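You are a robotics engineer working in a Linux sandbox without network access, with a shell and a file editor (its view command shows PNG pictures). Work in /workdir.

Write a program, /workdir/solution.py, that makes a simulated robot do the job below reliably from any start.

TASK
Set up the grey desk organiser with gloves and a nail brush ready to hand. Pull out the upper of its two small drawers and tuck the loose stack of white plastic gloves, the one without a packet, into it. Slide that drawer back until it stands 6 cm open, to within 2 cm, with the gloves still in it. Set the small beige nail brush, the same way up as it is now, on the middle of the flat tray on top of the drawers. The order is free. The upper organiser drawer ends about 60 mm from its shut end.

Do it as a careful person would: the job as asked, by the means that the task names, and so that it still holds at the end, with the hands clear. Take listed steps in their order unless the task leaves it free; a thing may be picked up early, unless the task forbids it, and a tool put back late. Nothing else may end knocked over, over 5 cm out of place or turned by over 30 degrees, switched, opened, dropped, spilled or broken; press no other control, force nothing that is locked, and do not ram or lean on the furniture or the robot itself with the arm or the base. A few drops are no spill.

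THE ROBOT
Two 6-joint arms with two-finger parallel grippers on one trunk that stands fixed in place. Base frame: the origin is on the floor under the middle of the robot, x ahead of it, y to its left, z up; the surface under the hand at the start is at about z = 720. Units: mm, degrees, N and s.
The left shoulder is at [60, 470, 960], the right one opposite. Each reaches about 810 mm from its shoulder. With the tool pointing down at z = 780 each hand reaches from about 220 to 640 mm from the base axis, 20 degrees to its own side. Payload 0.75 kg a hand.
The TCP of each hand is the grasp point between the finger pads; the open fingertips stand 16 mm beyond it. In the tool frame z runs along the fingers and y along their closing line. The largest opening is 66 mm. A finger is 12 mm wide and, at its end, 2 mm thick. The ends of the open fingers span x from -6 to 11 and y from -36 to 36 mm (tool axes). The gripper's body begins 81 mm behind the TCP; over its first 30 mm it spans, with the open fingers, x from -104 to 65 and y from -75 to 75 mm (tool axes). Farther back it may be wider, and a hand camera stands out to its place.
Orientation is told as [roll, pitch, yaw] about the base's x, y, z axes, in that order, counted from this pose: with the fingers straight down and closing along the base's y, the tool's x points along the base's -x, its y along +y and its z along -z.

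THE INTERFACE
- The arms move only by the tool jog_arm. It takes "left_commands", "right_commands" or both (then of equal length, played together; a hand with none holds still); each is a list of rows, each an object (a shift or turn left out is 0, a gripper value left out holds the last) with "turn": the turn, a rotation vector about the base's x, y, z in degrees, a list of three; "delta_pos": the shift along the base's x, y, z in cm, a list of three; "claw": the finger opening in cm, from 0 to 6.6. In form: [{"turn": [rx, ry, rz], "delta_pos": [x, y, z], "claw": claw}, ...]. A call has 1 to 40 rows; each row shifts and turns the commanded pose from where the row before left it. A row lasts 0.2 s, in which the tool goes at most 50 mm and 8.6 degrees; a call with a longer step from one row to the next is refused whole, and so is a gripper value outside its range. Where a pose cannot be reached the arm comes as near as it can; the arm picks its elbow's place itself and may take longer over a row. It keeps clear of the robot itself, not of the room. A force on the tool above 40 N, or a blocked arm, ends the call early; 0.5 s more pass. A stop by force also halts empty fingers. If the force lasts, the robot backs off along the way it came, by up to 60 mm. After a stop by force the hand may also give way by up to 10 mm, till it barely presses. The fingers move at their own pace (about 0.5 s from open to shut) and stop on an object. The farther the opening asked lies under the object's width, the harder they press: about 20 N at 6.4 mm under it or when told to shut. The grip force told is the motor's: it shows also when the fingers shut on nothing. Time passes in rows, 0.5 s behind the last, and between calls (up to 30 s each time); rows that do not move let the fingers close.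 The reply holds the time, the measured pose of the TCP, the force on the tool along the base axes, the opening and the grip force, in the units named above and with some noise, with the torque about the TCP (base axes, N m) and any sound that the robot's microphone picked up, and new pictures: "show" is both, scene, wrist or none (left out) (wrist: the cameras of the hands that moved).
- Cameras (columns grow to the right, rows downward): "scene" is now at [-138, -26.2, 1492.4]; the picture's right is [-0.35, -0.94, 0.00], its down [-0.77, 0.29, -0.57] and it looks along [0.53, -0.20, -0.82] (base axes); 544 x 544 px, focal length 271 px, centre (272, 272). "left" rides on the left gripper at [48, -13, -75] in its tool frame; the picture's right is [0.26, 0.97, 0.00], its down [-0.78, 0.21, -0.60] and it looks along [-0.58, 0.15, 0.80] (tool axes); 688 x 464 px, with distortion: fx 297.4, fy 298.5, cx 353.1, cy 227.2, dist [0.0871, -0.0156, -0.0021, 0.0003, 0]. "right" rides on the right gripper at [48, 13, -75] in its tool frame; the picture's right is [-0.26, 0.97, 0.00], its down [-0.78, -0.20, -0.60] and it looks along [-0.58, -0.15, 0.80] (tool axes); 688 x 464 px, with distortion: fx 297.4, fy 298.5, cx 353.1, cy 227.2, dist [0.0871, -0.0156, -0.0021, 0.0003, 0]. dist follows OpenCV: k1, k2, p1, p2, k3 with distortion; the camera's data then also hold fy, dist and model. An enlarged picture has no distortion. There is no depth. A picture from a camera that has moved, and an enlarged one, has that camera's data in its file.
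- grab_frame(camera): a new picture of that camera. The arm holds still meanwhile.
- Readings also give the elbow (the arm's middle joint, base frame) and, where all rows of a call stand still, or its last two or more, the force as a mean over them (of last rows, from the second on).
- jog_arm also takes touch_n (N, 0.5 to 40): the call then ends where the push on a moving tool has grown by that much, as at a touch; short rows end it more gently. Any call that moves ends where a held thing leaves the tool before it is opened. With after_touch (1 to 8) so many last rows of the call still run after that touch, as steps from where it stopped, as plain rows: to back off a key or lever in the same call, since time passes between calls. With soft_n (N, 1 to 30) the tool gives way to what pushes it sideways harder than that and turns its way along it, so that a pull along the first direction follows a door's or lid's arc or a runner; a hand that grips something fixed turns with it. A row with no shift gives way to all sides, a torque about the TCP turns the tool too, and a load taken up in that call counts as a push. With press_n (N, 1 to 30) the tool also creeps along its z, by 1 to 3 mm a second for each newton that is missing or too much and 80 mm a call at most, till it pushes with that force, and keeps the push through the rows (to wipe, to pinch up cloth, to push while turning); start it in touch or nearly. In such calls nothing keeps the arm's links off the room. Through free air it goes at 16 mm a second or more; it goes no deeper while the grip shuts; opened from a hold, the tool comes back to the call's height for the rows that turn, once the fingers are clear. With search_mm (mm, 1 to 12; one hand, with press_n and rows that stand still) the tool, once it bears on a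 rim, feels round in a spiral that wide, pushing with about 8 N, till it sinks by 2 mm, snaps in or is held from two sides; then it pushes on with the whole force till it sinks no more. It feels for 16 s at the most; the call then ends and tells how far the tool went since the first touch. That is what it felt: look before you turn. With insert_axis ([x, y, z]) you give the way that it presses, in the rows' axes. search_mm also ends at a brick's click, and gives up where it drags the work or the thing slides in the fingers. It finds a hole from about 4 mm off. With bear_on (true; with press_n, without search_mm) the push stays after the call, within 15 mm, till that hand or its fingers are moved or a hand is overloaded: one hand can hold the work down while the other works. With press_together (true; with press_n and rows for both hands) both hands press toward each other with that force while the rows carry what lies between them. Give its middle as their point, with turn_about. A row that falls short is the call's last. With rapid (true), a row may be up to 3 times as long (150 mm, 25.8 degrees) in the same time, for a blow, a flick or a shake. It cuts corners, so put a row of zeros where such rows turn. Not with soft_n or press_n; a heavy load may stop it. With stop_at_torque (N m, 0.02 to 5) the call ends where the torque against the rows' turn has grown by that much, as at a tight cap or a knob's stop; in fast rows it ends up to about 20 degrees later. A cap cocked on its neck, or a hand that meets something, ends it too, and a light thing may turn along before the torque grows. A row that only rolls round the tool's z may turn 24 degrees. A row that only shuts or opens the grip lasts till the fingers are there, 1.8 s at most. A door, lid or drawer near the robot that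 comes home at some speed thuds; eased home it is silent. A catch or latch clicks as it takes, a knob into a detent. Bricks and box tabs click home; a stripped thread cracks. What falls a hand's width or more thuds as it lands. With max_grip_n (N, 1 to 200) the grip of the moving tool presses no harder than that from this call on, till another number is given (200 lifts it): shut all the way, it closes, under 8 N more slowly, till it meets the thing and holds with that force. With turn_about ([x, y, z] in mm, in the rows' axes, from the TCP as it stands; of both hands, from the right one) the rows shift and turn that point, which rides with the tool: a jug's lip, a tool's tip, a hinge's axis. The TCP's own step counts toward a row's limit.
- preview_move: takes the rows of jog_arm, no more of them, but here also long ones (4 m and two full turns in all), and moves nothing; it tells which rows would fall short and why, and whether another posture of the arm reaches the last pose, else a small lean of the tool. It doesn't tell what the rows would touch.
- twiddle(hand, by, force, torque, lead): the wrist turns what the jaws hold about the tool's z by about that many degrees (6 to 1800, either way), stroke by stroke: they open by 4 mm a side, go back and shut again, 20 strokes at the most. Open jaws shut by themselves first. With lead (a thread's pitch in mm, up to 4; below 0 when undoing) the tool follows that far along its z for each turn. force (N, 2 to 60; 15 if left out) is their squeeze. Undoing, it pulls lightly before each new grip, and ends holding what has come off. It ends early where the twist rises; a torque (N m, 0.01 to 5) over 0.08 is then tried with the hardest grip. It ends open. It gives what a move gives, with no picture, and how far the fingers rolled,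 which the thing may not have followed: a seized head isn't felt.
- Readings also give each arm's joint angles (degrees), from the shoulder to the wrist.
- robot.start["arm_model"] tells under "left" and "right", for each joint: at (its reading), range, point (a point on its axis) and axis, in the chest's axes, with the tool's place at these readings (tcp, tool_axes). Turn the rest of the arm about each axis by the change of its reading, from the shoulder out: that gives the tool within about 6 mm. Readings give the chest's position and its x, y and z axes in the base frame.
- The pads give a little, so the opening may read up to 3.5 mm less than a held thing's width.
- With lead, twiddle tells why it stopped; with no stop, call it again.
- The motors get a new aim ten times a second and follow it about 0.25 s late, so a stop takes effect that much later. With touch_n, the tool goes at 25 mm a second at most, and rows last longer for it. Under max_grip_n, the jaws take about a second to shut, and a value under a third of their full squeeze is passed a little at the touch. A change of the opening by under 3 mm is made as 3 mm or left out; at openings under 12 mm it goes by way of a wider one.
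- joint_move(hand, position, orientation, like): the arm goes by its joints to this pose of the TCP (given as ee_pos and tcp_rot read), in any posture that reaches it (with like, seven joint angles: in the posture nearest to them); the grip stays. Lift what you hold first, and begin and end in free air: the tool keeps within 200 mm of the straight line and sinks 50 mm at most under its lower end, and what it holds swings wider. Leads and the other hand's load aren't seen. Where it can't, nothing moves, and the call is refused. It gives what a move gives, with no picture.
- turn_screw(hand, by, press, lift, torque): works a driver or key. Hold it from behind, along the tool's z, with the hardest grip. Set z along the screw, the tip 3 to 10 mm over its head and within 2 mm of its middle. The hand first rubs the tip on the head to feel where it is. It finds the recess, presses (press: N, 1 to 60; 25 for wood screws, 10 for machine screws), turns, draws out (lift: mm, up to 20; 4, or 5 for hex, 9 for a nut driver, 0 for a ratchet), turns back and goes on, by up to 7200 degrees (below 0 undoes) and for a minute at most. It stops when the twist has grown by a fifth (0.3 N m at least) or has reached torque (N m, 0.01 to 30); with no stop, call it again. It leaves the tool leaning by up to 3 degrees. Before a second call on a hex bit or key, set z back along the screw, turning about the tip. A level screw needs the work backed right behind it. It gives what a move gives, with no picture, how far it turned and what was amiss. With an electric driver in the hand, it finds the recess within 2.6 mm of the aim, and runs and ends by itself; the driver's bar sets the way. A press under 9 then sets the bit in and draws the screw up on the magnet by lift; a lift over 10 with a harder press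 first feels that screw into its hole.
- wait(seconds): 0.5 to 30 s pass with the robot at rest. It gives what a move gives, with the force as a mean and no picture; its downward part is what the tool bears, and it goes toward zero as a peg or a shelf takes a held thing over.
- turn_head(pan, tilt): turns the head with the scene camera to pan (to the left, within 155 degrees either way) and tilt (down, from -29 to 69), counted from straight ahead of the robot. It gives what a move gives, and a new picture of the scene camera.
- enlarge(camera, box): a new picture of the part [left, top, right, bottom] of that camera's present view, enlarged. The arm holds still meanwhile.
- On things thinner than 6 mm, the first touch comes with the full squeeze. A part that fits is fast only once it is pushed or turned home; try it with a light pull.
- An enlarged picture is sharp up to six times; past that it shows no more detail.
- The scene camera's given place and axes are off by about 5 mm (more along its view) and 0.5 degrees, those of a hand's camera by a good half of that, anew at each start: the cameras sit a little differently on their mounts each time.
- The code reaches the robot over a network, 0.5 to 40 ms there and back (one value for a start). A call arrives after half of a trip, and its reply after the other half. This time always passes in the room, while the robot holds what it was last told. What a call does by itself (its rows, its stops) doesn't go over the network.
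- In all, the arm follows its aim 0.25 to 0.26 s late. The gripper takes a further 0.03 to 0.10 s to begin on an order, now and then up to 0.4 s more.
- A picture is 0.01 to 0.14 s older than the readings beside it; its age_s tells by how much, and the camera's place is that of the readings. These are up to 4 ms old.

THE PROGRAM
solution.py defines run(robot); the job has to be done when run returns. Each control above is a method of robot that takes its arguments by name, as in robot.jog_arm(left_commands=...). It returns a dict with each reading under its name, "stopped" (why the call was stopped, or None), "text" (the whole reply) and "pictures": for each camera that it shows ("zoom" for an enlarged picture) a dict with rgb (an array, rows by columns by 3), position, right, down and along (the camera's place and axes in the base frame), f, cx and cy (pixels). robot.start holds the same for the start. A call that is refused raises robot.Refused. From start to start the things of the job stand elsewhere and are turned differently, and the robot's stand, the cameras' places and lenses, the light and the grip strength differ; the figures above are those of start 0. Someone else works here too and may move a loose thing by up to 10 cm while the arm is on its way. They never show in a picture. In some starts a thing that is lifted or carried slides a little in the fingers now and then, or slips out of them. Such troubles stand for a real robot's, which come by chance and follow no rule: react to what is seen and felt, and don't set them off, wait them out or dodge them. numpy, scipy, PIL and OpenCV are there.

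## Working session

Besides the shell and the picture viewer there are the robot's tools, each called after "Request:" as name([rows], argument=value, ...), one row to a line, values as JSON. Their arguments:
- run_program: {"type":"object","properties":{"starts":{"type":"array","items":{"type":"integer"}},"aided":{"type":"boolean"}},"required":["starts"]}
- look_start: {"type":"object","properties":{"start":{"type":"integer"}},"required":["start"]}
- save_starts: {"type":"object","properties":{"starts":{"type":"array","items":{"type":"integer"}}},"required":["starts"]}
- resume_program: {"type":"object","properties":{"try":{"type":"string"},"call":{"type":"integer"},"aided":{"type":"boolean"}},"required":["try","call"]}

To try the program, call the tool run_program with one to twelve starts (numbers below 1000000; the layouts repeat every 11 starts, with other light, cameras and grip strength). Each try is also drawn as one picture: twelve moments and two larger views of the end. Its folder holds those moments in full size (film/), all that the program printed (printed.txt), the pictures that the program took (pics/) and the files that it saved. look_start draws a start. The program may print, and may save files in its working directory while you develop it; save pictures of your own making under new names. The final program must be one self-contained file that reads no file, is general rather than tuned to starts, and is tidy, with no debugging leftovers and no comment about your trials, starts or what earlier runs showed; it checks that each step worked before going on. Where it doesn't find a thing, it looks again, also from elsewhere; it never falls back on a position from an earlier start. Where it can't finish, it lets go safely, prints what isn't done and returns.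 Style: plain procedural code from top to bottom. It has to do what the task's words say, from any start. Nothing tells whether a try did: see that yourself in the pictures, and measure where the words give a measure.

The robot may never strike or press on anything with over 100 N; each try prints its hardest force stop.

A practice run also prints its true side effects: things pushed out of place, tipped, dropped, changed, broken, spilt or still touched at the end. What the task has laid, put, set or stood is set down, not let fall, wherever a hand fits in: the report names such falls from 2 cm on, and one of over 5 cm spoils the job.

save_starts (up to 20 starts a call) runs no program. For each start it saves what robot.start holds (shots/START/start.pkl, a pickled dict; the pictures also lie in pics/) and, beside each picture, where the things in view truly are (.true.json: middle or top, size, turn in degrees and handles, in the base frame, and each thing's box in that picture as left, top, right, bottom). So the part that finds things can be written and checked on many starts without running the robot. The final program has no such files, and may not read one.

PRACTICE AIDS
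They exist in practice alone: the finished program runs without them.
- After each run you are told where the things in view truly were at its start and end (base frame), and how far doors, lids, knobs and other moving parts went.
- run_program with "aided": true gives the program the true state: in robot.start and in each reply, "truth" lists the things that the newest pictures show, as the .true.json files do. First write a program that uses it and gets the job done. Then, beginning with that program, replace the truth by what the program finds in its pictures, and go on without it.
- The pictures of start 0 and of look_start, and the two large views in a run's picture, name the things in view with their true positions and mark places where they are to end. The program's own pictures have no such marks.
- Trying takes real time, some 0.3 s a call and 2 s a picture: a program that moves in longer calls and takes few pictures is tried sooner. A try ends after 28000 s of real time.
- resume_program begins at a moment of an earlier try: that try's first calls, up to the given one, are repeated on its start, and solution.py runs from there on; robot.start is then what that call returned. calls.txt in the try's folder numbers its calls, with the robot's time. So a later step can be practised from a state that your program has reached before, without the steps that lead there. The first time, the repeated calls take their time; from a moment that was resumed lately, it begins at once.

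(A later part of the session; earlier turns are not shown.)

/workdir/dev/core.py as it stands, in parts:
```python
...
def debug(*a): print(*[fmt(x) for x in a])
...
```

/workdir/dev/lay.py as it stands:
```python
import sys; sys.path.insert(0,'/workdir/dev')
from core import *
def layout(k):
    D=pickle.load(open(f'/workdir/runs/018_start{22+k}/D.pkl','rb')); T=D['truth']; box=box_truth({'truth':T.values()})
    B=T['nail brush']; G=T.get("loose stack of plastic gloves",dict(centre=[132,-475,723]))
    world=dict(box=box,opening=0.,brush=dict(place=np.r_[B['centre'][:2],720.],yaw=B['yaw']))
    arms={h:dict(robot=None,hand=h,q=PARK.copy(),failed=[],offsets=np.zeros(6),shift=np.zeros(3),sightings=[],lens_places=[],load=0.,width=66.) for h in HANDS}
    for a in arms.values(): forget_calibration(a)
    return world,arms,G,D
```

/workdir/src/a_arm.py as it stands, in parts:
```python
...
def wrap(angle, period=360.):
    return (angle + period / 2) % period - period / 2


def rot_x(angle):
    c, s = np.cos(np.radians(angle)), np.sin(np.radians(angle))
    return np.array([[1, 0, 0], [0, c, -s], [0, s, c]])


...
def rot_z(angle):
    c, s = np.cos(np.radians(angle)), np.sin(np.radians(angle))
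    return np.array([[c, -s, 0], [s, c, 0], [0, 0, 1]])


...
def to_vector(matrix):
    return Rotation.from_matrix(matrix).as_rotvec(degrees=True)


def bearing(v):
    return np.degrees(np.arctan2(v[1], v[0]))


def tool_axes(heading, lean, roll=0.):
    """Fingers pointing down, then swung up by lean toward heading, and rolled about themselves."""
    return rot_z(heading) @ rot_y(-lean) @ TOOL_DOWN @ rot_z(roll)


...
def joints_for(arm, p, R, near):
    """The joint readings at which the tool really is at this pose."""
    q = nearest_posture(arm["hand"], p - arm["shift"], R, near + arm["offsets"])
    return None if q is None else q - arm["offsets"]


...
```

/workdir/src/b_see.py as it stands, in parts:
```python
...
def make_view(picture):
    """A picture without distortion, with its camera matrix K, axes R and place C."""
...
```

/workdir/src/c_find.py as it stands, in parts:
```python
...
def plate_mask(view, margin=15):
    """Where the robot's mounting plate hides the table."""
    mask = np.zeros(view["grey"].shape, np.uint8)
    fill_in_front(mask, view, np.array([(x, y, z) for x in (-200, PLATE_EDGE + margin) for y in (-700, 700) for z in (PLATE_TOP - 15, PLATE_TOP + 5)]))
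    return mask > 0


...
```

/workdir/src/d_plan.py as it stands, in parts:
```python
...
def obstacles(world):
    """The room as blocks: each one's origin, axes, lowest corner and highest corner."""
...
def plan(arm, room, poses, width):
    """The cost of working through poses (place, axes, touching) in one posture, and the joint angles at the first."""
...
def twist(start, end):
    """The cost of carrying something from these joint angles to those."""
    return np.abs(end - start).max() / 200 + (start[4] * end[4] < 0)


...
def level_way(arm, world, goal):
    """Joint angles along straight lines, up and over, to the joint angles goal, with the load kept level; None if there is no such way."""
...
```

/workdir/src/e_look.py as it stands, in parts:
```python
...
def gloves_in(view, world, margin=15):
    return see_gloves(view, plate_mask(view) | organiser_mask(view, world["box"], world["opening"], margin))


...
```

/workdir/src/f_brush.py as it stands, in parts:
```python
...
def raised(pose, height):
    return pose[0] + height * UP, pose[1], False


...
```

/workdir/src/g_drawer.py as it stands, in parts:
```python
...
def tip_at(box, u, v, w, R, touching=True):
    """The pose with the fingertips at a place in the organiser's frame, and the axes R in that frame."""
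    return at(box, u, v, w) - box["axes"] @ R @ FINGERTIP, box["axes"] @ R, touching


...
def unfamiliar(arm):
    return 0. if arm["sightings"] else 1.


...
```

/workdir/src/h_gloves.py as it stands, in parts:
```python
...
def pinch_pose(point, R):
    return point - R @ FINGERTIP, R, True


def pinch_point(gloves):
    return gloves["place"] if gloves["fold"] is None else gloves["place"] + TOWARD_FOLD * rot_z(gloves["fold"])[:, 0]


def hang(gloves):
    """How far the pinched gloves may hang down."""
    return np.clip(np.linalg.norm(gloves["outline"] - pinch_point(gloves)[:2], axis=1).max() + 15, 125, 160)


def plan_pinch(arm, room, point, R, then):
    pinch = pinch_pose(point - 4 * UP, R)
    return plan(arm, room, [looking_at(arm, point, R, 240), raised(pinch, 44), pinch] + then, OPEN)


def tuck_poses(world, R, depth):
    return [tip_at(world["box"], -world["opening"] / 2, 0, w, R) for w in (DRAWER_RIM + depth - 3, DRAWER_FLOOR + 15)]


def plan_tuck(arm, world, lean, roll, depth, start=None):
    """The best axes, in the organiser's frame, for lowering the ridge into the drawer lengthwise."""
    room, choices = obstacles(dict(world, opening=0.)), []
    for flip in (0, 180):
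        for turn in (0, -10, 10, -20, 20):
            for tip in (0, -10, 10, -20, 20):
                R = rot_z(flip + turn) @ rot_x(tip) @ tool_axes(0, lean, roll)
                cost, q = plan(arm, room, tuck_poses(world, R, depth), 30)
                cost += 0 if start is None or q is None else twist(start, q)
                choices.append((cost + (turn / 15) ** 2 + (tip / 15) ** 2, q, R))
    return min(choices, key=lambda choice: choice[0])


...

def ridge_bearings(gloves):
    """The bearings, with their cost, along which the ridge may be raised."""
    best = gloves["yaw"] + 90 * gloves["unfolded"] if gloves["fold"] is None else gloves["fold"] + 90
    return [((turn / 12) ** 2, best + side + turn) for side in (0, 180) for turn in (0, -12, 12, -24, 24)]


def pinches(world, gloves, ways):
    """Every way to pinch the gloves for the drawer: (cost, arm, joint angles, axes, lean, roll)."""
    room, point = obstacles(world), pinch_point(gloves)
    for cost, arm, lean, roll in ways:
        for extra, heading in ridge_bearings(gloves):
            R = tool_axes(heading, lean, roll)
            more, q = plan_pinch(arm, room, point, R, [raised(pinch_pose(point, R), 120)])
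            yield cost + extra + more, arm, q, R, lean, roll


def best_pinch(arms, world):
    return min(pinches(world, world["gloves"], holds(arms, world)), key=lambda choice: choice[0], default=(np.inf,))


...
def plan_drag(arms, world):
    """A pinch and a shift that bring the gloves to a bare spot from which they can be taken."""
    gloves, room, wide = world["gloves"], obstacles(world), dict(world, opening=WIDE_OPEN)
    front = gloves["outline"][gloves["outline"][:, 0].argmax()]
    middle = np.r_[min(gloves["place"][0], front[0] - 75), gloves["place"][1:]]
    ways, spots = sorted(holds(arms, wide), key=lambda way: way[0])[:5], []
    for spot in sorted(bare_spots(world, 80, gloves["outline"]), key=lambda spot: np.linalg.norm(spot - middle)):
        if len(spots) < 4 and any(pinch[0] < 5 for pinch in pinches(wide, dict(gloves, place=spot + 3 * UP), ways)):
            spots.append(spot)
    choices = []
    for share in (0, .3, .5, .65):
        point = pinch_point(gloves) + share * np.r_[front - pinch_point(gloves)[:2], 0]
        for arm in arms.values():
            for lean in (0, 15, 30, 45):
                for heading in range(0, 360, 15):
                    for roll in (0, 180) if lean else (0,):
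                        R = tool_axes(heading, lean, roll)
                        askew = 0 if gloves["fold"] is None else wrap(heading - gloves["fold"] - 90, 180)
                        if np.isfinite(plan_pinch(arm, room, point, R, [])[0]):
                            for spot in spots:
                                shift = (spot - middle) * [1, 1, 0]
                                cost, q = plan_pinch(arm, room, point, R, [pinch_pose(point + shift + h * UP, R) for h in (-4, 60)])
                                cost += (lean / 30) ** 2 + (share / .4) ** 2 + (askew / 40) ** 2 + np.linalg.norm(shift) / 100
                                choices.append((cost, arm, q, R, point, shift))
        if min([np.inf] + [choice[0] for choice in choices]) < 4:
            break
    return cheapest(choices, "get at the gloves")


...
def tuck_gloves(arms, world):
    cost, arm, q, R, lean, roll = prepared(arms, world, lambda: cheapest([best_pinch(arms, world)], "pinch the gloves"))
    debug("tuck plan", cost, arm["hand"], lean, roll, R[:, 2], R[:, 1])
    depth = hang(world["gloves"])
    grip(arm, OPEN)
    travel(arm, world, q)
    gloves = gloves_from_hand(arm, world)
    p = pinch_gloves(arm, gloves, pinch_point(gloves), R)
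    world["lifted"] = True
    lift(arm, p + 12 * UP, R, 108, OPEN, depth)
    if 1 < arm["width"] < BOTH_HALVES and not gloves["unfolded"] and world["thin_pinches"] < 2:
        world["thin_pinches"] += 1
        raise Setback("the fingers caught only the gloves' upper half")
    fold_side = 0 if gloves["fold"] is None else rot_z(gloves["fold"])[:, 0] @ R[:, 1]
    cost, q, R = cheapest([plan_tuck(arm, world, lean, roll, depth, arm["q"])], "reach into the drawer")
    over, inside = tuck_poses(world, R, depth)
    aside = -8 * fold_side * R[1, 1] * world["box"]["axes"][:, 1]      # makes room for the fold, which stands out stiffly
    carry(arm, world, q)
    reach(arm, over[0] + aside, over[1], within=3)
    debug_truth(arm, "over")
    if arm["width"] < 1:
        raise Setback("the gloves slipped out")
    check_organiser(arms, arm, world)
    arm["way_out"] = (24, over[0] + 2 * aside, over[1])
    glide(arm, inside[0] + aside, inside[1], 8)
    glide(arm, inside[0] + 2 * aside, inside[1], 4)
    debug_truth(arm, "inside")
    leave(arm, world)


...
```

```bash
cd /workdir && python - <<'EOF'
s=open('src/h_gloves.py').read()
old=s[s.index('def plan_tuck'):s.index('def ridge_bearings')]
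new='''def plan_tuck(arm, world, held, start=None):
    """The best axes near those held, in the organiser's frame, for lowering the ridge into the drawer lengthwise."""
    room, choices = obstacles(dict(world, opening=0.)), []
    for turn in (0, -10, 10, -20, 20):
        for tip in (0, -10, 10, -20, 20):
            R = rot_z(turn) @ rot_x(tip) @ held
            cost, q = plan(arm, room, tuck_poses(world, R), 30)
            cost += 0 if start is None or q is None else twist(start, q)
            choices.append((cost + (turn / 15) ** 2 + (tip / 15) ** 2, q, R))
    return min(choices, key=lambda choice: choice[0])


def holds(arms, world):
    """The ways in which an arm can hold the gloves over the drawer: (cost, arm, heading, lean, roll)."""
    found = [(plan_tuck(arm, world, tool_axes(heading, lean, roll))[0] + (lean / 22) ** 2 + unfamiliar(arm), arm, heading, lean, roll)
             for arm in arms.values() for heading in (0, 180) for lean in (0, 12, 24, 36) for roll in ((0, 180) if lean else (0,))]
    return [hold for hold in found if np.isfinite(hold[0])]


'''
s=s.replace(old,new)
s=s.replace('''def tuck_poses(world, R, depth):
    return [tip_at(world["box"], -world["opening"] / 2, 0, w, R) for w in (DRAWER_RIM + depth - 3, DRAWER_FLOOR + 15)]''','''def tuck_poses(world, R):
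    return [tip_at(world["box"], -world["opening"] / 2, 0, w, R) for w in (DRAWER_RIM + hang(world["gloves"]), DRAWER_FLOOR + 15)]''')
old=s[s.index('def pinches'):s.index('def best_pinch')]
new='''def pinches(world, gloves, ways):
    """Every way to pinch the gloves for the drawer: (cost, arm, joint angles, axes, axes at the drawer). Turned far, they creep out."""
    room, point = obstacles(world), pinch_point(gloves)
    for cost, arm, final, lean, roll in ways:
        for extra, heading in ridge_bearings(gloves):
            R, turn = tool_axes(heading, lean, roll), wrap(bearing(world["box"]["axes"][:, 0]) + final - heading)
            more, q = plan_pinch(arm, room, point, R, [raised(pinch_pose(point, R), 120)])
            yield cost + extra + more + (turn / 90) ** 2, arm, q, R, tool_axes(final, lean, roll)


'''
s=s.replace(old,new)
s=s.replace('cost, arm, q, R, lean, roll = prepared','cost, arm, q, R, held = prepared')
s=s.replace('''arm["hand"], lean, roll, R[:, 2], R[:, 1])
    depth = hang(world["gloves"])
''','''arm["hand"], R[:, 2], R[:, 1], "turn", np.linalg.norm(to_vector(world["box"]["axes"] @ held @ R.T)))
''')
s=s.replace('R, 108, OPEN, depth)','R, 108, OPEN, hang(world["gloves"]))')
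s=s.replace('''plan_tuck(arm, world, lean, roll, depth, arm["q"])], "reach into the drawer")
    over, inside = tuck_poses(world, R, depth)''','''plan_tuck(arm, world, held, arm["q"])], "reach into the drawer")
    over, inside = tuck_poses(world, R)''')
s=s.replace("key=lambda way: way[0])[:5]","key=lambda way: way[0])[:8]")
open('src/h_gloves.py','w').write(s)
EOF
cat > dev/t13.py <<'EOF'
from lay import *
import core
for k in range(11):
    world,arms,G,D=layout(k); box=world['box']; v=make_view(D['scene']); v['hidden']=plate_mask(v); world['scene']=v; world.update(missed_lips=0,tucked=False)
    world['gloves']=gloves_in(v,world) or gloves_in(D['wrist'][0],world)
    for a in arms.values(): a['sightings']=[1]
    world['brush']=dict(place=at(box,*TRAY_MIDDLE),yaw=bearing(box['axes'][:,0]),roll=0)
    if k in (1,6,7):
        t=time.time(); c,a,q,R,point,shift=plan_drag(arms,world); debug(k,'drag',c,a['hand'],point,shift,time.time()-t)
        g=world['gloves']
        if k==6: g=gloves_in(v,world) or dict(g,place=np.array([132,-475,723.]),outline=np.array([[139,-388],[43,-479],[149,-571],[227,-465.]]),fold=-135)
        world['gloves']=dict(g,place=g['place']+shift,outline=g['outline']+shift[:2])
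    world['opening']=141; t=time.time()
    P=sorted(pinches(world,world['gloves'],holds(arms,world)),key=lambda c:c[0]); t=time.time()-t
    for c,a,q,R,held in P[:1]:
        q0=joints_for(a,pinch_pose(pinch_point(world['gloves']),R)[0]+120*UP,R,q); c2,q1,R2=plan_tuck(a,world,held,q0)
        a.update(q=q0,load=hang(world['gloves']),width=6); w=level_way(a,world,q1)
        debug(k,'   gloves',c,a['hand'],'z',R[:,2],'x',R[:,0],c2,'x',R2[:,0],'z',R2[:,2],'turn',np.linalg.norm(to_vector(box['axes']@R2@R.T)),'way',w and len(w),t)
EOF
cd dev && python t13.py
```

```text
0    gloves 0.98 right z [-0.21,0.,-0.98] x [0.98,-0.02,-0.21] 0.64 x [0.98,-0.,-0.21] z [-0.21,0.,-0.98] turn 1.01 way 12 0.80
1 drag 0.85 right [333.9,-166.7,723.] [-4.2,84.8,-0.] 2.70
1    gloves 4.67 left z [0.4,-0.09,-0.91] x [-0.89,0.2,-0.41] 0.13 x [-0.91,0.,-0.41] z [0.41,0.,-0.91] turn 12.93 way 15 0.41
2    gloves 0.56 right z [0.,0.,-1.] x [1.,0.,0.] 0.65 x [1.,-0.,0.] z [0.,0.,-1.] turn 0.23 way 14 0.63
3    gloves 3.12 right z [-0.21,-0.01,-0.98] x [-0.98,-0.03,0.21] 3.18 x [-0.98,0.1,0.2] z [-0.15,0.37,-0.92] turn 23.17 way 22 0.63
4    gloves 1.72 right z [0.,0.,-1.] x [-1.,0.01,0.] 0.24 x [-1.,0.,0.] z [0.,0.,-1.] turn 0.81 way 14 0.70
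5    gloves 0.75 right z [0.,0.,-1.] x [-1.,0.,0.] 0.29 x [-1.,0.,0.] z [0.,0.,-1.] turn 0.00 way 14 0.63
6 drag 3.61 right [207.2,-459.4,723.] [135.7,56.2,-0.] 0.83
6    gloves 2.37 right z [-0.15,0.15,-0.98] x [-0.69,0.69,0.21] 1.26 x [-0.98,-0.,0.21] z [-0.21,0.,-0.98] turn 0.00 way 14 0.70
7 drag 0.87 right [343.9,-168.,723.] [-11.2,86.,-0.] 2.42
7    gloves 5.13 left z [0.4,-0.08,-0.91] x [-0.9,0.18,-0.41] 0.13 x [-0.91,0.,-0.41] z [0.41,0.,-0.91] turn 11.50 way 15 0.32
8    gloves 0.97 right z [0.,0.,-1.] x [-1.,0.01,0.] 0.29 x [-1.,0.,0.] z [0.,0.,-1.] turn 0.31 way 14 0.49
9    gloves 5.88 right z [0.,0.,-1.] x [-1.,0.02,0.] 5.60 x [-0.98,0.17,0.] z [0.06,0.34,-0.94] turn 21.94 way 19 0.44
10    gloves 3.11 right z [0.,0.,-1.] x [-1.,-0.01,0.] 2.21 x [-1.,0.,0.] z [0.,0.34,-0.94] turn 20.01 way 19 0.42
```

```bash
cd /workdir && ls && wc -l src/*.py && cat dev/stub.py && cp dev/stub.py solution.py && ls runs | tail -5
```

```text
dev
pics
runs
shots
solution.py
src
start0
  279 src/a_arm.py
  328 src/b_see.py
  268 src/c_find.py
  216 src/d_plan.py
  247 src/e_look.py
  185 src/f_brush.py
  116 src/g_drawer.py
  214 src/h_gloves.py
   70 src/i_run.py
 1923 total
import sys; sys.path.insert(0,'/workdir/dev')
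import core, contextlib, traceback
def run(robot):
    with open('out.txt','w',buffering=1) as f, contextlib.redirect_stdout(f):
        try: core.run(robot)
        except Exception: traceback.print_exc(file=f)
051_start1077
051_start1087
052_start1076
053_start1076
054_start1076
```

```bash
cd /workdir && cat src/h_gloves.py
```

```text
# ---------------------------------------------------------------- moving the gloves
# The stack lies folded in half. Pinched from above along its length, both halves rise into a ridge along the tool's x.

TOWARD_FOLD, BOTH_HALVES = 22., 4.4


def pinch_pose(point, R):
    return point - R @ FINGERTIP, R, True


def pinch_point(gloves):
    return gloves["place"] if gloves["fold"] is None else gloves["place"] + TOWARD_FOLD * rot_z(gloves["fold"])[:, 0]


def hang(gloves):
    """How far the pinched gloves may hang down."""
    return np.clip(np.linalg.norm(gloves["outline"] - pinch_point(gloves)[:2], axis=1).max() + 15, 125, 160)


def plan_pinch(arm, room, point, R, then):
    pinch = pinch_pose(point - 4 * UP, R)
    return plan(arm, room, [looking_at(arm, point, R, 240), raised(pinch, 44), pinch] + then, OPEN)


def tuck_poses(world, R):
    return [tip_at(world["box"], -world["opening"] / 2, 0, w, R) for w in (DRAWER_RIM + hang(world["gloves"]), DRAWER_FLOOR + 15)]


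def plan_tuck(arm, world, held, start=None):
    """The best axes near those held, in the organiser's frame, for lowering the ridge into the drawer lengthwise."""
    room, choices = obstacles(dict(world, opening=0.)), []
    for turn in (0, -10, 10, -20, 20):
        for tip in (0, -10, 10, -20, 20):
            R = rot_z(turn) @ rot_x(tip) @ held
            cost, q = plan(arm, room, tuck_poses(world, R), 30)
            cost += 0 if start is None or q is None else twist(start, q)
            choices.append((cost + (turn / 15) ** 2 + (tip / 15) ** 2, q, R))
    return min(choices, key=lambda choice: choice[0])


def holds(arms, world):
    """The ways in which an arm can hold the gloves over the drawer: (cost, arm, heading, lean, roll)."""
    found = [(plan_tuck(arm, world, tool_axes(heading, lean, roll))[0] + (lean / 22) ** 2 + unfamiliar(arm), arm, heading, lean, roll)
             for arm in arms.values() for heading in (0, 180) for lean in (0, 12, 24, 36) for roll in ((0, 180) if lean else (0,))]
    return [hold for hold in found if np.isfinite(hold[0])]


def ridge_bearings(gloves):
    """The bearings, with their cost, along which the ridge may be raised."""
    best = gloves["yaw"] + 90 * gloves["unfolded"] if gloves["fold"] is None else gloves["fold"] + 90
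    return [((turn / 12) ** 2, best + side + turn) for side in (0, 180) for turn in (0, -12, 12, -24, 24)]


def pinches(world, gloves, ways):
    """Every way to pinch the gloves for the drawer: (cost, arm, joint angles, axes, axes at the drawer). Turned far, they creep out."""
    room, point = obstacles(world), pinch_point(gloves)
    for cost, arm, final, lean, roll in ways:
        for extra, heading in ridge_bearings(gloves):
            R, turn = tool_axes(heading, lean, roll), wrap(bearing(world["box"]["axes"][:, 0]) + final - heading)
            more, q = plan_pinch(arm, room, point, R, [raised(pinch_pose(point, R), 120)])
            yield cost + extra + more + (turn / 90) ** 2, arm, q, R, tool_axes(final, lean, roll)


def best_pinch(arms, world):
    return min(pinches(world, world["gloves"], holds(arms, world)), key=lambda choice: choice[0], default=(np.inf,))


def gloves_from_hand(arm, world):
    """A closer look at the gloves, which should be about where they were."""
    gloves = gloves_in(hand_view(arm), world, 8)
    debug("gloves from hand", gloves and (gloves["place"], gloves["area"], gloves["fold"]), world["gloves"]["place"])
    if not gloves or np.linalg.norm(gloves["place"] - world["gloves"]["place"]) > 35:
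        raise Setback("the gloves are not where they were")
    return dict(gloves, fold=world["gloves"]["fold"])


def check_gloves(arm, gloves):
    """Make sure, from just above them, that the gloves still fill their outline."""
    view = hand_view(arm)
    drawn = np.zeros(view["grey"].shape, np.uint8)
    fill_in_front(drawn, view, np.c_[gloves["outline"], np.full(len(gloves["outline"]), TABLE + 3)])
    white = view["grey"][(drawn > 0) & ~view["hidden"] & ~plate_mask(view)] > gloves["threshold"]
    debug("gloves fill", white.size, white.mean(), gloves["filled"])
    if white.size and white.mean() < .8 * gloves["filled"]:
        raise Setback("the gloves have been moved")


def pinch_gloves(arm, gloves, point, R):
    """Pinch up a ridge at this point, or else, lightly, a corner."""
    p, corner = pinch_pose(point, R)[0], cv2.pointPolygonTest(gloves["outline"], point[:2].tolist(), True) < 22
    press, openings = (3.5, (36, 18, 0)) if corner else (11., (OPEN, 0))
    reach(arm, p + 45 * UP, R, within=2.5)
    check_gloves(arm, gloves)
    grip(arm, openings[0])
    arm["way_out"] = (openings[0], p + 50 * UP, R)
    free = press_down(arm, p, R, press)
    for opening in openings[1:]:      # the folds that rise under the fingertips push the hand up
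        if arm["force"][2] - free > press + 4:
            nudge(arm, min((arm["force"][2] - free - press) / 4, 3))
        grip(arm, opening)
        debug("closing", arm["width"], arm["force"][2] - free, (true_pose(arm)[0] - p)[2])
    debug_truth(arm, "pinched")
    if arm["width"] < 2:
        raise Setback("the fingers missed the gloves")
    return p


def plan_drag(arms, world):
    """A pinch and a shift that bring the gloves to a bare spot from which they can be taken."""
    gloves, room, wide = world["gloves"], obstacles(world), dict(world, opening=WIDE_OPEN)
    front = gloves["outline"][gloves["outline"][:, 0].argmax()]
    middle = np.r_[min(gloves["place"][0], front[0] - 75), gloves["place"][1:]]
    ways, spots = sorted(holds(arms, wide), key=lambda way: way[0])[:8], []
    for spot in sorted(bare_spots(world, 80, gloves["outline"]), key=lambda spot: np.linalg.norm(spot - middle)):
        if len(spots) < 4 and any(pinch[0] < 5 for pinch in pinches(wide, dict(gloves, place=spot + 3 * UP), ways)):
            spots.append(spot)
    choices = []
    for share in (0, .3, .5, .65):
        point = pinch_point(gloves) + share * np.r_[front - pinch_point(gloves)[:2], 0]
        for arm in arms.values():
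            for lean in (0, 15, 30, 45):
                for heading in range(0, 360, 15):
                    for roll in (0, 180) if lean else (0,):
                        R = tool_axes(heading, lean, roll)
                        askew = 0 if gloves["fold"] is None else wrap(heading - gloves["fold"] - 90, 180)
                        if np.isfinite(plan_pinch(arm, room, point, R, [])[0]):
                            for spot in spots:
                                shift = (spot - middle) * [1, 1, 0]
                                cost, q = plan_pinch(arm, room, point, R, [pinch_pose(point + shift + h * UP, R) for h in (-4, 60)])
                                cost += (lean / 30) ** 2 + (share / .4) ** 2 + (askew / 40) ** 2 + np.linalg.norm(shift) / 100
                                choices.append((cost, arm, q, R, point, shift))
        if min([np.inf] + [choice[0] for choice in choices]) < 4:
            break
    return cheapest(choices, "get at the gloves")


def drag_gloves(arms, world):
    """Draw gloves that lie under the mounting plate, or too far off, along the table and spread them again."""
    cost, arm, q, R, point, shift = prepared(arms, world, lambda: plan_drag(arms, world))
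    debug("drag plan", cost, arm["hand"], point, R[:, 2], R[:, 1], shift)
    grip(arm, OPEN)
    travel(arm, world, q)
    p = pinch_gloves(arm, gloves_from_hand(arm, world), point, R)
    arm["way_out"] = (OPEN, p + shift + 60 * UP, R)
    glide(arm, p + 12 * UP, R, 5)
    glide(arm, p + shift + 12 * UP, R, 12)
    glide(arm, p + shift + UP, R, 4)
    debug_truth(arm, "dragged")
    leave(arm, world)


def tuck_gloves(arms, world):
    cost, arm, q, R, held = prepared(arms, world, lambda: cheapest([best_pinch(arms, world)], "pinch the gloves"))
    debug("tuck plan", cost, arm["hand"], R[:, 2], R[:, 1], "turn", np.linalg.norm(to_vector(world["box"]["axes"] @ held @ R.T)))
    grip(arm, OPEN)
    travel(arm, world, q)
    gloves = gloves_from_hand(arm, world)
    p = pinch_gloves(arm, gloves, pinch_point(gloves), R)
    world["lifted"] = True
    lift(arm, p + 12 * UP, R, 108, OPEN, hang(world["gloves"]))
    if 1 < arm["width"] < BOTH_HALVES and not gloves["unfolded"] and world["thin_pinches"] < 2:
        world["thin_pinches"] += 1
        raise Setback("the fingers caught only the gloves' upper half")
    fold_side = 0 if gloves["fold"] is None else rot_z(gloves["fold"])[:, 0] @ R[:, 1]
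    cost, q, R = cheapest([plan_tuck(arm, world, held, arm["q"])], "reach into the drawer")
    over, inside = tuck_poses(world, R)
    aside = -8 * fold_side * R[1, 1] * world["box"]["axes"][:, 1]      # makes room for the fold, which stands out stiffly
    carry(arm, world, q)
    reach(arm, over[0] + aside, over[1], within=3)
    debug_truth(arm, "over")
    if arm["width"] < 1:
        raise Setback("the gloves slipped out")
    check_organiser(arms, arm, world)
    arm["way_out"] = (24, over[0] + 2 * aside, over[1])
    glide(arm, inside[0] + aside, inside[1], 8)
    glide(arm, inside[0] + 2 * aside, inside[1], 4)
    debug_truth(arm, "inside")
    leave(arm, world)


def draw_in_poses(box, opening, stray, R):
    """Shut fingers down onto the gloves beside the part that hangs out, and away from it across the drawer's floor."""
    low = np.array([5 - opening, 2 - DRAWER_HALF]) + [finger_reach(R, -way, 42) for way in np.eye(2)]
    high = np.array([-6, DRAWER_HALF - 2]) - [finger_reach(R, way, 45) for way in np.eye(2)]
    start = np.clip(stray, low, high)
    end = np.clip(start + 60 * unit(start - stray + 1e-6), low, high)
    return [tip_at(box, *spot, DRAWER_FLOOR + height, R) for spot, height in ((start, 112), (start, 2.5), (end, 2.5), (end, 30), (end, 112))]


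def last_stray(world):
    """Where a part of the gloves hung out at the last look, or at the one before: drawn in halfway, it stands up unseen."""
    return next((stray for stray in world["strays"][:2] if stray is not None), None)


def move_gloves(robot, arms, world):
    """The next step with the gloves: within reach, then the drawer wide open, then in, then their loose ends in."""
    if not world["tucked"]:
        gloves = world["gloves"] = world["gloves"] or search(robot, arms, world, gloves_from_head, gloves_in)
        if not gloves:
            raise Setback("the gloves are not in sight")
        if gloves["fold"] is not None:
            gloves["fold"] += 180 * world["thin_pinches"]      # the fold may have been taken for the wrong side
        half_hidden = gloves["area"] < 13000 and gloves["outline"][:, 0].min() < PLATE_EDGE + 70
        if half_hidden or best_pinch(arms, dict(world, opening=max(world["opening"], WIDE_OPEN)))[0] > 12:
            return drag_gloves(arms, world)
    if world["opening"] < WIDE_OPEN - 9:
        move_drawer(arms, world, WIDE_OPEN)
    elif not world["tucked"]:
        tuck_gloves(arms, world)
    else:
        world["draws"] += 1
        stroke(arms, world, lambda R: draw_in_poses(world["box"], world["opening"], last_stray(world), R))
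```

Request:
run_program(starts=[1100,1101,1102,1103,1104,1105,1106,1107,1108,1109,1110], aided=true)

```text
start 1100: the program ran to its end; ended at 436 s after 317 calls; force stops 0; side effects: none; picture: runs/055_start1100/film.png
truly, at the start (base frame, mm): upper organiser drawer middle [545.0, -163.0, 789.0], slid to 0.0 (shut 0.0, open 145.0); loose stack of plastic gloves middle [279.0, -293.0, 723.0], its own corners [[222.0, -226.0, 722.0], [220.0, -359.0, 723.0], [359.0, -349.0, 723.0], [339.0, -218.0, 722.0]], 100% lying open; nail brush middle [415.0, 83.0, 737.0], turned 172.0 degrees; top tray of the organiser top [550.0, -163.0, 826.0], turned -90.0 degrees; desk organiser middle [550.0, -251.0, 776.0], turned -90.0 degrees; lower organiser drawer middle [545.0, -163.0, 739.0], slid to 0.0 (shut 0.0, open 145.0); pen middle [538.0, -615.0, 725.0], turned -84.0 degrees; glue stick middle [650.0, -572.0, 768.0], turned -70.0 degrees; pen middle [568.0, -610.0, 725.0], turned -94.0 degrees; marker pen middle [603.0, -620.0, 729.0], turned -87.0 degrees
truly, at the end (base frame, mm): upper organiser drawer middle [487.0, -162.0, 789.0], slid to 58.1 (shut 0.0, open 145.0); loose stack of plastic gloves middle [466.0, -156.0, 790.0], its own corners [[422.0, -207.0, 797.0], [408.0, -192.0, 788.0], [542.0, -170.0, 784.0], [535.0, -195.0, 782.0]], 82% lying open; upper drawer top [488.0, -162.0, 778.0], turned -90.0 degrees; nail brush middle [552.0, -161.0, 843.0], turned 0.0 degrees; top tray of the organiser top [550.0, -163.0, 826.0], turned -90.0 degrees
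truly, parts that move: upper organiser drawer slides from 0 (shut) to 145 (open) mm: 0 at the start, 0 to 145 on the way, 58.1 at the end; lower organiser drawer slides from 0 (shut) to 145 (open) mm: 0 at the start, 0 to 0.1 on the way, 0 at the end

start 1101: the program ran to its end; ended at 315 s after 241 calls; force stops 0; side effects: none; picture: runs/055_start1101/film.png
truly, at the start (base frame, mm): upper organiser drawer middle [642.0, 138.0, 789.0], slid to 0.0 (shut 0.0, open 145.0); loose stack of plastic gloves middle [329.0, -143.0, 723.0], its own corners [[272.0, -76.0, 722.0], [270.0, -209.0, 723.0], [409.0, -199.0, 723.0], [389.0, -68.0, 722.0]], 100% lying open; nail brush middle [365.0, 195.0, 737.0], turned -160.0 degrees; top tray of the organiser top [647.0, 138.0, 826.0], turned -90.0 degrees; lower organiser drawer middle [642.0, 138.0, 739.0], slid to 0.0 (shut 0.0, open 145.0); desk organiser middle [647.0, 50.0, 776.0], turned -90.0 degrees; packet of large gloves middle [511.0, 542.0, 723.0], its own corners [[397.0, 450.0, 721.0], [513.0, 455.0, 720.0], [513.0, 630.0, 720.0], [399.0, 634.0, 726.0]], 75% lying open
truly, at the end (base frame, mm): upper organiser drawer middle [581.0, 138.0, 789.0], slid to 64.6 (shut 0.0, open 145.0); loose stack of plastic gloves middle [558.0, 123.0, 791.0], its own corners [[526.0, 183.0, 783.0], [497.0, 103.0, 782.0], [630.0, 128.0, 782.0], [594.0, 165.0, 782.0]], 66% lying open; upper drawer top [582.0, 138.0, 778.0], turned -90.0 degrees; nail brush middle [648.0, 138.0, 843.0], turned -12.0 degrees; top tray of the organiser top [651.0, 137.0, 826.0], turned -90.0 degrees
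truly, parts that move: upper organiser drawer slides from 0 (shut) to 145 (open) mm: 0 at the start, 0 to 145 on the way, 64.6 at the end; lower organiser drawer slides from 0 (shut) to 145 (open) mm: 0 at the start, 0 to 0.3 on the way, 0.3 at the end

start 1102: the program ran to its end; ended at 228 s after 170 calls; force stops 0; side effects: none; picture: runs/055_start1102/film.png
truly, at the start (base frame, mm): upper organiser drawer middle [595.0, -122.0, 789.0], slid to 0.0 (shut 0.0, open 145.0); loose stack of plastic gloves middle [329.0, -293.0, 723.0], its own corners [[272.0, -226.0, 722.0], [269.0, -359.0, 723.0], [409.0, -349.0, 723.0], [389.0, -218.0, 722.0]], 100% lying open; nail brush middle [327.0, -42.0, 737.0], turned 59.0 degrees; top tray of the organiser top [600.0, -122.0, 826.0], turned -90.0 degrees; desk organiser middle [600.0, -210.0, 776.0], turned -90.0 degrees
truly, at the end (base frame, mm): upper organiser drawer middle [538.0, -123.0, 789.0], slid to 58.4 (shut 0.0, open 145.0); loose stack of plastic gloves middle [520.0, -109.0, 791.0], its own corners [[474.0, -129.0, 782.0], [464.0, -158.0, 782.0], [599.0, -132.0, 782.0], [568.0, -79.0, 782.0]], 70% lying open; upper drawer top [539.0, -123.0, 778.0], turned -90.0 degrees; nail brush middle [603.0, -121.0, 843.0], turned -1.0 degrees; top tray of the organiser top [601.0, -123.0, 826.0], turned -90.0 degrees
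truly, parts that move: upper organiser drawer slides from 0 (shut) to 145 (open) mm: 0 at the start, 0 to 145 on the way, 58.4 at the end; lower organiser drawer slides from 0 (shut) to 145 (open) mm: 0 at the start, 0 to 0.7 on the way, 0.7 at the end

start 1103: the program ran to its end; ended at 261 s after 193 calls; force stops 0; side effects: none; picture: runs/055_start1103/film.png
truly, at the start (base frame, mm): upper organiser drawer middle [545.0, -15.0, 789.0], slid to 0.0 (shut 0.0, open 145.0); loose stack of plastic gloves middle [279.0, -393.0, 723.0], its own corners [[222.0, -326.0, 722.0], [219.0, -459.0, 723.0], [359.0, -449.0, 723.0], [339.0, -318.0, 722.0]], 100% lying open; nail brush middle [245.0, 206.0, 737.0], turned -19.0 degrees; top tray of the organiser top [550.0, -15.0, 826.0], turned -90.0 degrees; lower organiser drawer middle [545.0, -15.0, 739.0], slid to 0.0 (shut 0.0, open 145.0); desk organiser middle [550.0, -103.0, 776.0], turned -90.0 degrees; packet of large gloves middle [461.0, 292.0, 723.0], its own corners [[348.0, 199.0, 721.0], [463.0, 205.0, 720.0], [463.0, 380.0, 720.0], [349.0, 384.0, 726.0]], 75% lying open
truly, at the end (base frame, mm): upper organiser drawer middle [484.0, -14.0, 789.0], slid to 61.3 (shut 0.0, open 145.0); loose stack of plastic gloves middle [467.0, -4.0, 790.0], its own corners [[414.0, 30.0, 782.0], [403.0, -41.0, 783.0], [539.0, -44.0, 782.0], [531.0, 29.0, 782.0]], 72% lying open; upper drawer top [485.0, -14.0, 778.0], turned -90.0 degrees; nail brush middle [551.0, -17.0, 843.0], turned 155.0 degrees; top tray of the organiser top [550.0, -15.0, 826.0], turned -90.0 degrees
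truly, parts that move: upper organiser drawer slides from 0 (shut) to 145 (open) mm: 0 at the start, 0 to 142.2 on the way, 61.3 at the end; lower organiser drawer slides from 0 (shut) to 145 (open) mm: 0 at the start, 0 to 0.7 on the way, 0.7 at the end

start 1104: the program ran to its end; ended at 226 s after 168 calls; force stops 0; side effects: none; picture: runs/055_start1104/film.png
truly, at the start (base frame, mm): upper organiser drawer middle [545.0, -211.0, 789.0], slid to 0.0 (shut 0.0, open 145.0); loose stack of plastic gloves middle [279.0, -393.0, 723.0], its own corners [[222.0, -326.0, 722.0], [220.0, -459.0, 723.0], [359.0, -449.0, 723.0], [339.0, -318.0, 722.0]], 100% lying open; nail brush middle [474.0, -49.0, 737.0], turned 95.0 degrees; top tray of the organiser top [550.0, -211.0, 826.0], turned -90.0 degrees; lower organiser drawer middle [545.0, -211.0, 739.0], slid to 0.0 (shut 0.0, open 145.0); desk organiser middle [550.0, -299.0, 776.0], turned -90.0 degrees; packet of large gloves middle [461.0, 292.0, 723.0], its own corners [[347.0, 200.0, 721.0], [463.0, 205.0, 720.0], [463.0, 380.0, 720.0], [349.0, 384.0, 726.0]], 75% lying open
truly, at the end (base frame, mm): upper organiser drawer middle [491.0, -210.0, 789.0], slid to 57.0 (shut 0.0, open 145.0); loose stack of plastic gloves middle [475.0, -203.0, 790.0], its own corners [[444.0, -255.0, 788.0], [412.0, -223.0, 787.0], [549.0, -219.0, 789.0], [535.0, -206.0, 782.0]], 68% lying open; upper drawer top [492.0, -210.0, 778.0], turned -90.0 degrees; nail brush middle [556.0, -211.0, 843.0], turned 0.0 degrees; top tray of the organiser top [553.0, -211.0, 826.0], turned -90.0 degrees
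truly, parts that move: upper organiser drawer slides from 0 (shut) to 145 (open) mm: 0 at the start, 0 to 145 on the way, 57 at the end; lower organiser drawer slides from 0 (shut) to 145 (open) mm: 0 at the start, 0 to 0.2 on the way, 0.2 at the end

start 1105: the program ran to its end; ended at 223 s after 170 calls; force stops 0; side effects: none; picture: runs/055_start1105/film.png
truly, at the start (base frame, mm): upper organiser drawer middle [595.0, -189.0, 789.0], slid to 0.0 (shut 0.0, open 145.0); loose stack of plastic gloves middle [329.0, -393.0, 723.0], its own corners [[272.0, -326.0, 722.0], [269.0, -459.0, 723.0], [409.0, -449.0, 723.0], [389.0, -318.0, 722.0]], 100% lying open; nail brush middle [456.0, 75.0, 737.0], turned -81.0 degrees; top tray of the organiser top [600.0, -189.0, 826.0], turned -90.0 degrees; desk organiser middle [600.0, -277.0, 776.0], turned -90.0 degrees
truly, at the end (base frame, mm): upper organiser drawer middle [539.0, -190.0, 789.0], slid to 58.5 (shut 0.0, open 145.0); loose stack of plastic gloves middle [526.0, -184.0, 790.0], its own corners [[481.0, -234.0, 802.0], [463.0, -212.0, 787.0], [600.0, -200.0, 785.0], [594.0, -231.0, 782.0]], 82% lying open; upper drawer top [540.0, -190.0, 778.0], turned -90.0 degrees; nail brush middle [604.0, -189.0, 843.0], turned -178.0 degrees; top tray of the organiser top [603.0, -190.0, 826.0], turned -90.0 degrees
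truly, parts that move: upper organiser drawer slides from 0 (shut) to 145 (open) mm: 0 at the start, 0 to 145 on the way, 58.5 at the end; lower organiser drawer slides from 0 (shut) to 145 (open) mm: 0 at the start, 0 to 0.3 on the way, 0.3 at the end

start 1106: the program ran to its end; ended at 313 s after 237 calls; force stops 0; side effects: none; picture: runs/055_start1106/film.png
truly, at the start (base frame, mm): upper organiser drawer middle [579.0, -525.0, 789.0], slid to 0.0 (shut 0.0, open 145.0); loose stack of plastic gloves middle [132.0, -475.0, 723.0], its own corners [[139.0, -388.0, 722.0], [43.0, -479.0, 723.0], [149.0, -571.0, 723.0], [227.0, -465.0, 722.0]], 100% lying open; nail brush middle [426.0, -303.0, 737.0], turned 139.0 degrees; top tray of the organiser top [582.0, -528.0, 826.0], turned -135.0 degrees
truly, at the end (base frame, mm): upper organiser drawer middle [532.0, -486.0, 789.0], slid to 58.4 (shut 0.0, open 145.0); loose stack of plastic gloves middle [505.0, -489.0, 794.0], its own corners [[491.0, -452.0, 782.0], [443.0, -460.0, 783.0], [542.0, -553.0, 783.0], [569.0, -520.0, 784.0]], 59% lying open; upper drawer top [533.0, -486.0, 778.0], turned -134.0 degrees; nail brush middle [578.0, -530.0, 843.0], turned 137.0 degrees; top tray of the organiser top [578.0, -529.0, 826.0], turned -134.0 degrees
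truly, parts that move: upper organiser drawer slides from 0 (shut) to 145 (open) mm: 0 at the start, 0 to 144.8 on the way, 58.4 at the end; lower organiser drawer slides from 0 (shut) to 145 (open) mm: 0 at the start, 0 to 0.1 on the way, 0 at the end

start 1107: the program ran to its end; ended at 300 s after 224 calls; force stops 0; side effects: none; picture: runs/055_start1107/film.png
truly, at the start (base frame, mm): upper organiser drawer middle [651.0, 138.0, 789.0], slid to 0.0 (shut 0.0, open 145.0); loose stack of plastic gloves middle [329.0, -143.0, 723.0], its own corners [[272.0, -76.0, 722.0], [270.0, -209.0, 723.0], [409.0, -199.0, 723.0], [389.0, -68.0, 722.0]], 100% lying open; nail brush middle [581.0, 253.0, 737.0], turned 22.0 degrees; top tray of the organiser top [656.0, 138.0, 826.0], turned -90.0 degrees; desk organiser middle [656.0, 50.0, 776.0], turned -90.0 degrees
truly, at the end (base frame, mm): upper organiser drawer middle [587.0, 138.0, 789.0], slid to 65.3 (shut 0.0, open 145.0); loose stack of plastic gloves middle [563.0, 141.0, 792.0], its own corners [[533.0, 182.0, 782.0], [507.0, 94.0, 787.0], [644.0, 105.0, 783.0], [618.0, 181.0, 782.0]], 79% lying open; upper drawer top [588.0, 138.0, 778.0], turned -90.0 degrees; nail brush middle [660.0, 137.0, 843.0], turned 0.0 degrees; top tray of the organiser top [657.0, 138.0, 826.0], turned -90.0 degrees
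truly, parts that move: upper organiser drawer slides from 0 (shut) to 145 (open) mm: 0 at the start, 0 to 145 on the way, 65.3 at the end; lower organiser drawer slides from 0 (shut) to 145 (open) mm: 0 at the start, 0 to 0.2 on the way, 0.2 at the end

start 1108: the program ran to its end; ended at 232 s after 167 calls; force stops 0; side effects: none; picture: runs/055_start1108/film.png
truly, at the start (base frame, mm): upper organiser drawer middle [545.0, -139.0, 789.0], slid to 0.0 (shut 0.0, open 145.0); loose stack of plastic gloves middle [279.0, -343.0, 723.0], its own corners [[222.0, -276.0, 722.0], [219.0, -409.0, 723.0], [359.0, -399.0, 723.0], [339.0, -268.0, 722.0]], 100% lying open; upper drawer top [546.0, -139.0, 778.0], turned -90.0 degrees; nail brush middle [275.0, -73.0, 737.0], turned -4.0 degrees; top tray of the organiser top [550.0, -139.0, 826.0], turned -90.0 degrees; lower organiser drawer middle [545.0, -139.0, 739.0], slid to 0.0 (shut 0.0, open 145.0); desk organiser middle [550.0, -227.0, 776.0], turned -90.0 degrees
truly, at the end (base frame, mm): upper organiser drawer middle [490.0, -139.0, 789.0], slid to 57.8 (shut 0.0, open 145.0); loose stack of plastic gloves middle [473.0, -130.0, 792.0], its own corners [[448.0, -181.0, 783.0], [411.0, -168.0, 785.0], [544.0, -155.0, 782.0], [530.0, -102.0, 782.0]], 67% lying open; upper drawer top [491.0, -139.0, 778.0], turned -90.0 degrees; nail brush middle [553.0, -142.0, 843.0], turned 180.0 degrees; top tray of the organiser top [553.0, -140.0, 826.0], turned -90.0 degrees
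truly, parts that move: upper organiser drawer slides from 0 (shut) to 145 (open) mm: 0 at the start, 0 to 145 on the way, 57.8 at the end; lower organiser drawer slides from 0 (shut) to 145 (open) mm: 0 at the start, 0 to 0.1 on the way, 0.1 at the end

start 1109: the program ran to its end; ended at 430 s after 311 calls; force stops 0; side effects: none; picture: runs/055_start1109/film.png
truly, at the start (base frame, mm): upper organiser drawer middle [545.0, 44.0, 789.0], slid to 0.0 (shut 0.0, open 145.0); loose stack of plastic gloves middle [279.0, -293.0, 723.0], its own corners [[222.0, -226.0, 722.0], [219.0, -359.0, 723.0], [359.0, -349.0, 723.0], [339.0, -218.0, 722.0]], 100% lying open; nail brush middle [269.0, 247.0, 737.0], turned 175.0 degrees; top tray of the organiser top [550.0, 44.0, 826.0], turned -90.0 degrees; lower organiser drawer middle [545.0, 44.0, 739.0], slid to 0.0 (shut 0.0, open 145.0); packet of large gloves middle [461.0, 392.0, 723.0], its own corners [[348.0, 299.0, 721.0], [463.0, 305.0, 720.0], [463.0, 480.0, 720.0], [349.0, 484.0, 726.0]], 75% lying open; desk organiser middle [550.0, -44.0, 776.0], turned -90.0 degrees
truly, at the end (base frame, mm): upper organiser drawer middle [479.0, 32.0, 789.0], slid to 63.8 (shut 0.0, open 145.0); loose stack of plastic gloves middle [461.0, 44.0, 791.0], its own corners [[403.0, -17.0, 795.0], [397.0, 51.0, 799.0], [533.0, 63.0, 803.0], [518.0, -9.0, 813.0]], 86% lying open; upper drawer top [480.0, 33.0, 778.0], turned -86.0 degrees; nail brush middle [555.0, 36.0, 843.0], turned -9.0 degrees; top tray of the organiser top [547.0, 37.0, 826.0], turned -86.0 degrees
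truly, parts that move: upper organiser drawer slides from 0 (shut) to 145 (open) mm: 0 at the start, 0 to 145 on the way, 63.8 at the end; lower organiser drawer slides from 0 (shut) to 145 (open) mm: 0 at the start, 0 to 0 on the way, 0 at the end

start 1110: the program ran to its end; ended at 232 s after 172 calls; force stops 0; side effects: none; picture: runs/055_start1110/film.png
truly, at the start (base frame, mm): upper organiser drawer middle [545.0, -17.0, 789.0], slid to 0.0 (shut 0.0, open 145.0); loose stack of plastic gloves middle [279.0, -343.0, 723.0], its own corners [[222.0, -276.0, 722.0], [219.0, -409.0, 723.0], [359.0, -399.0, 723.0], [339.0, -268.0, 722.0]], 100% lying open; nail brush middle [240.0, 20.0, 737.0], turned 154.0 degrees; top tray of the organiser top [550.0, -17.0, 826.0], turned -90.0 degrees; desk organiser middle [550.0, -105.0, 776.0], turned -90.0 degrees
truly, at the end (base frame, mm): upper organiser drawer middle [488.0, -17.0, 789.0], slid to 60.0 (shut 0.0, open 145.0); loose stack of plastic gloves middle [473.0, -9.0, 791.0], its own corners [[421.0, -61.0, 782.0], [416.0, -43.0, 789.0], [549.0, -23.0, 784.0], [538.0, -54.0, 782.0]], 80% lying open; upper drawer top [489.0, -17.0, 778.0], turned -90.0 degrees; nail brush middle [552.0, -17.0, 843.0], turned 12.0 degrees; top tray of the organiser top [553.0, -17.0, 826.0], turned -90.0 degrees
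truly, parts that move: upper organiser drawer slides from 0 (shut) to 145 (open) mm: 0 at the start, 0 to 145 on the way, 60 at the end; lower organiser drawer slides from 0 (shut) to 145 (open) mm: 0 at the start, 0 to 0.8 on the way, 0.8 at the end
```

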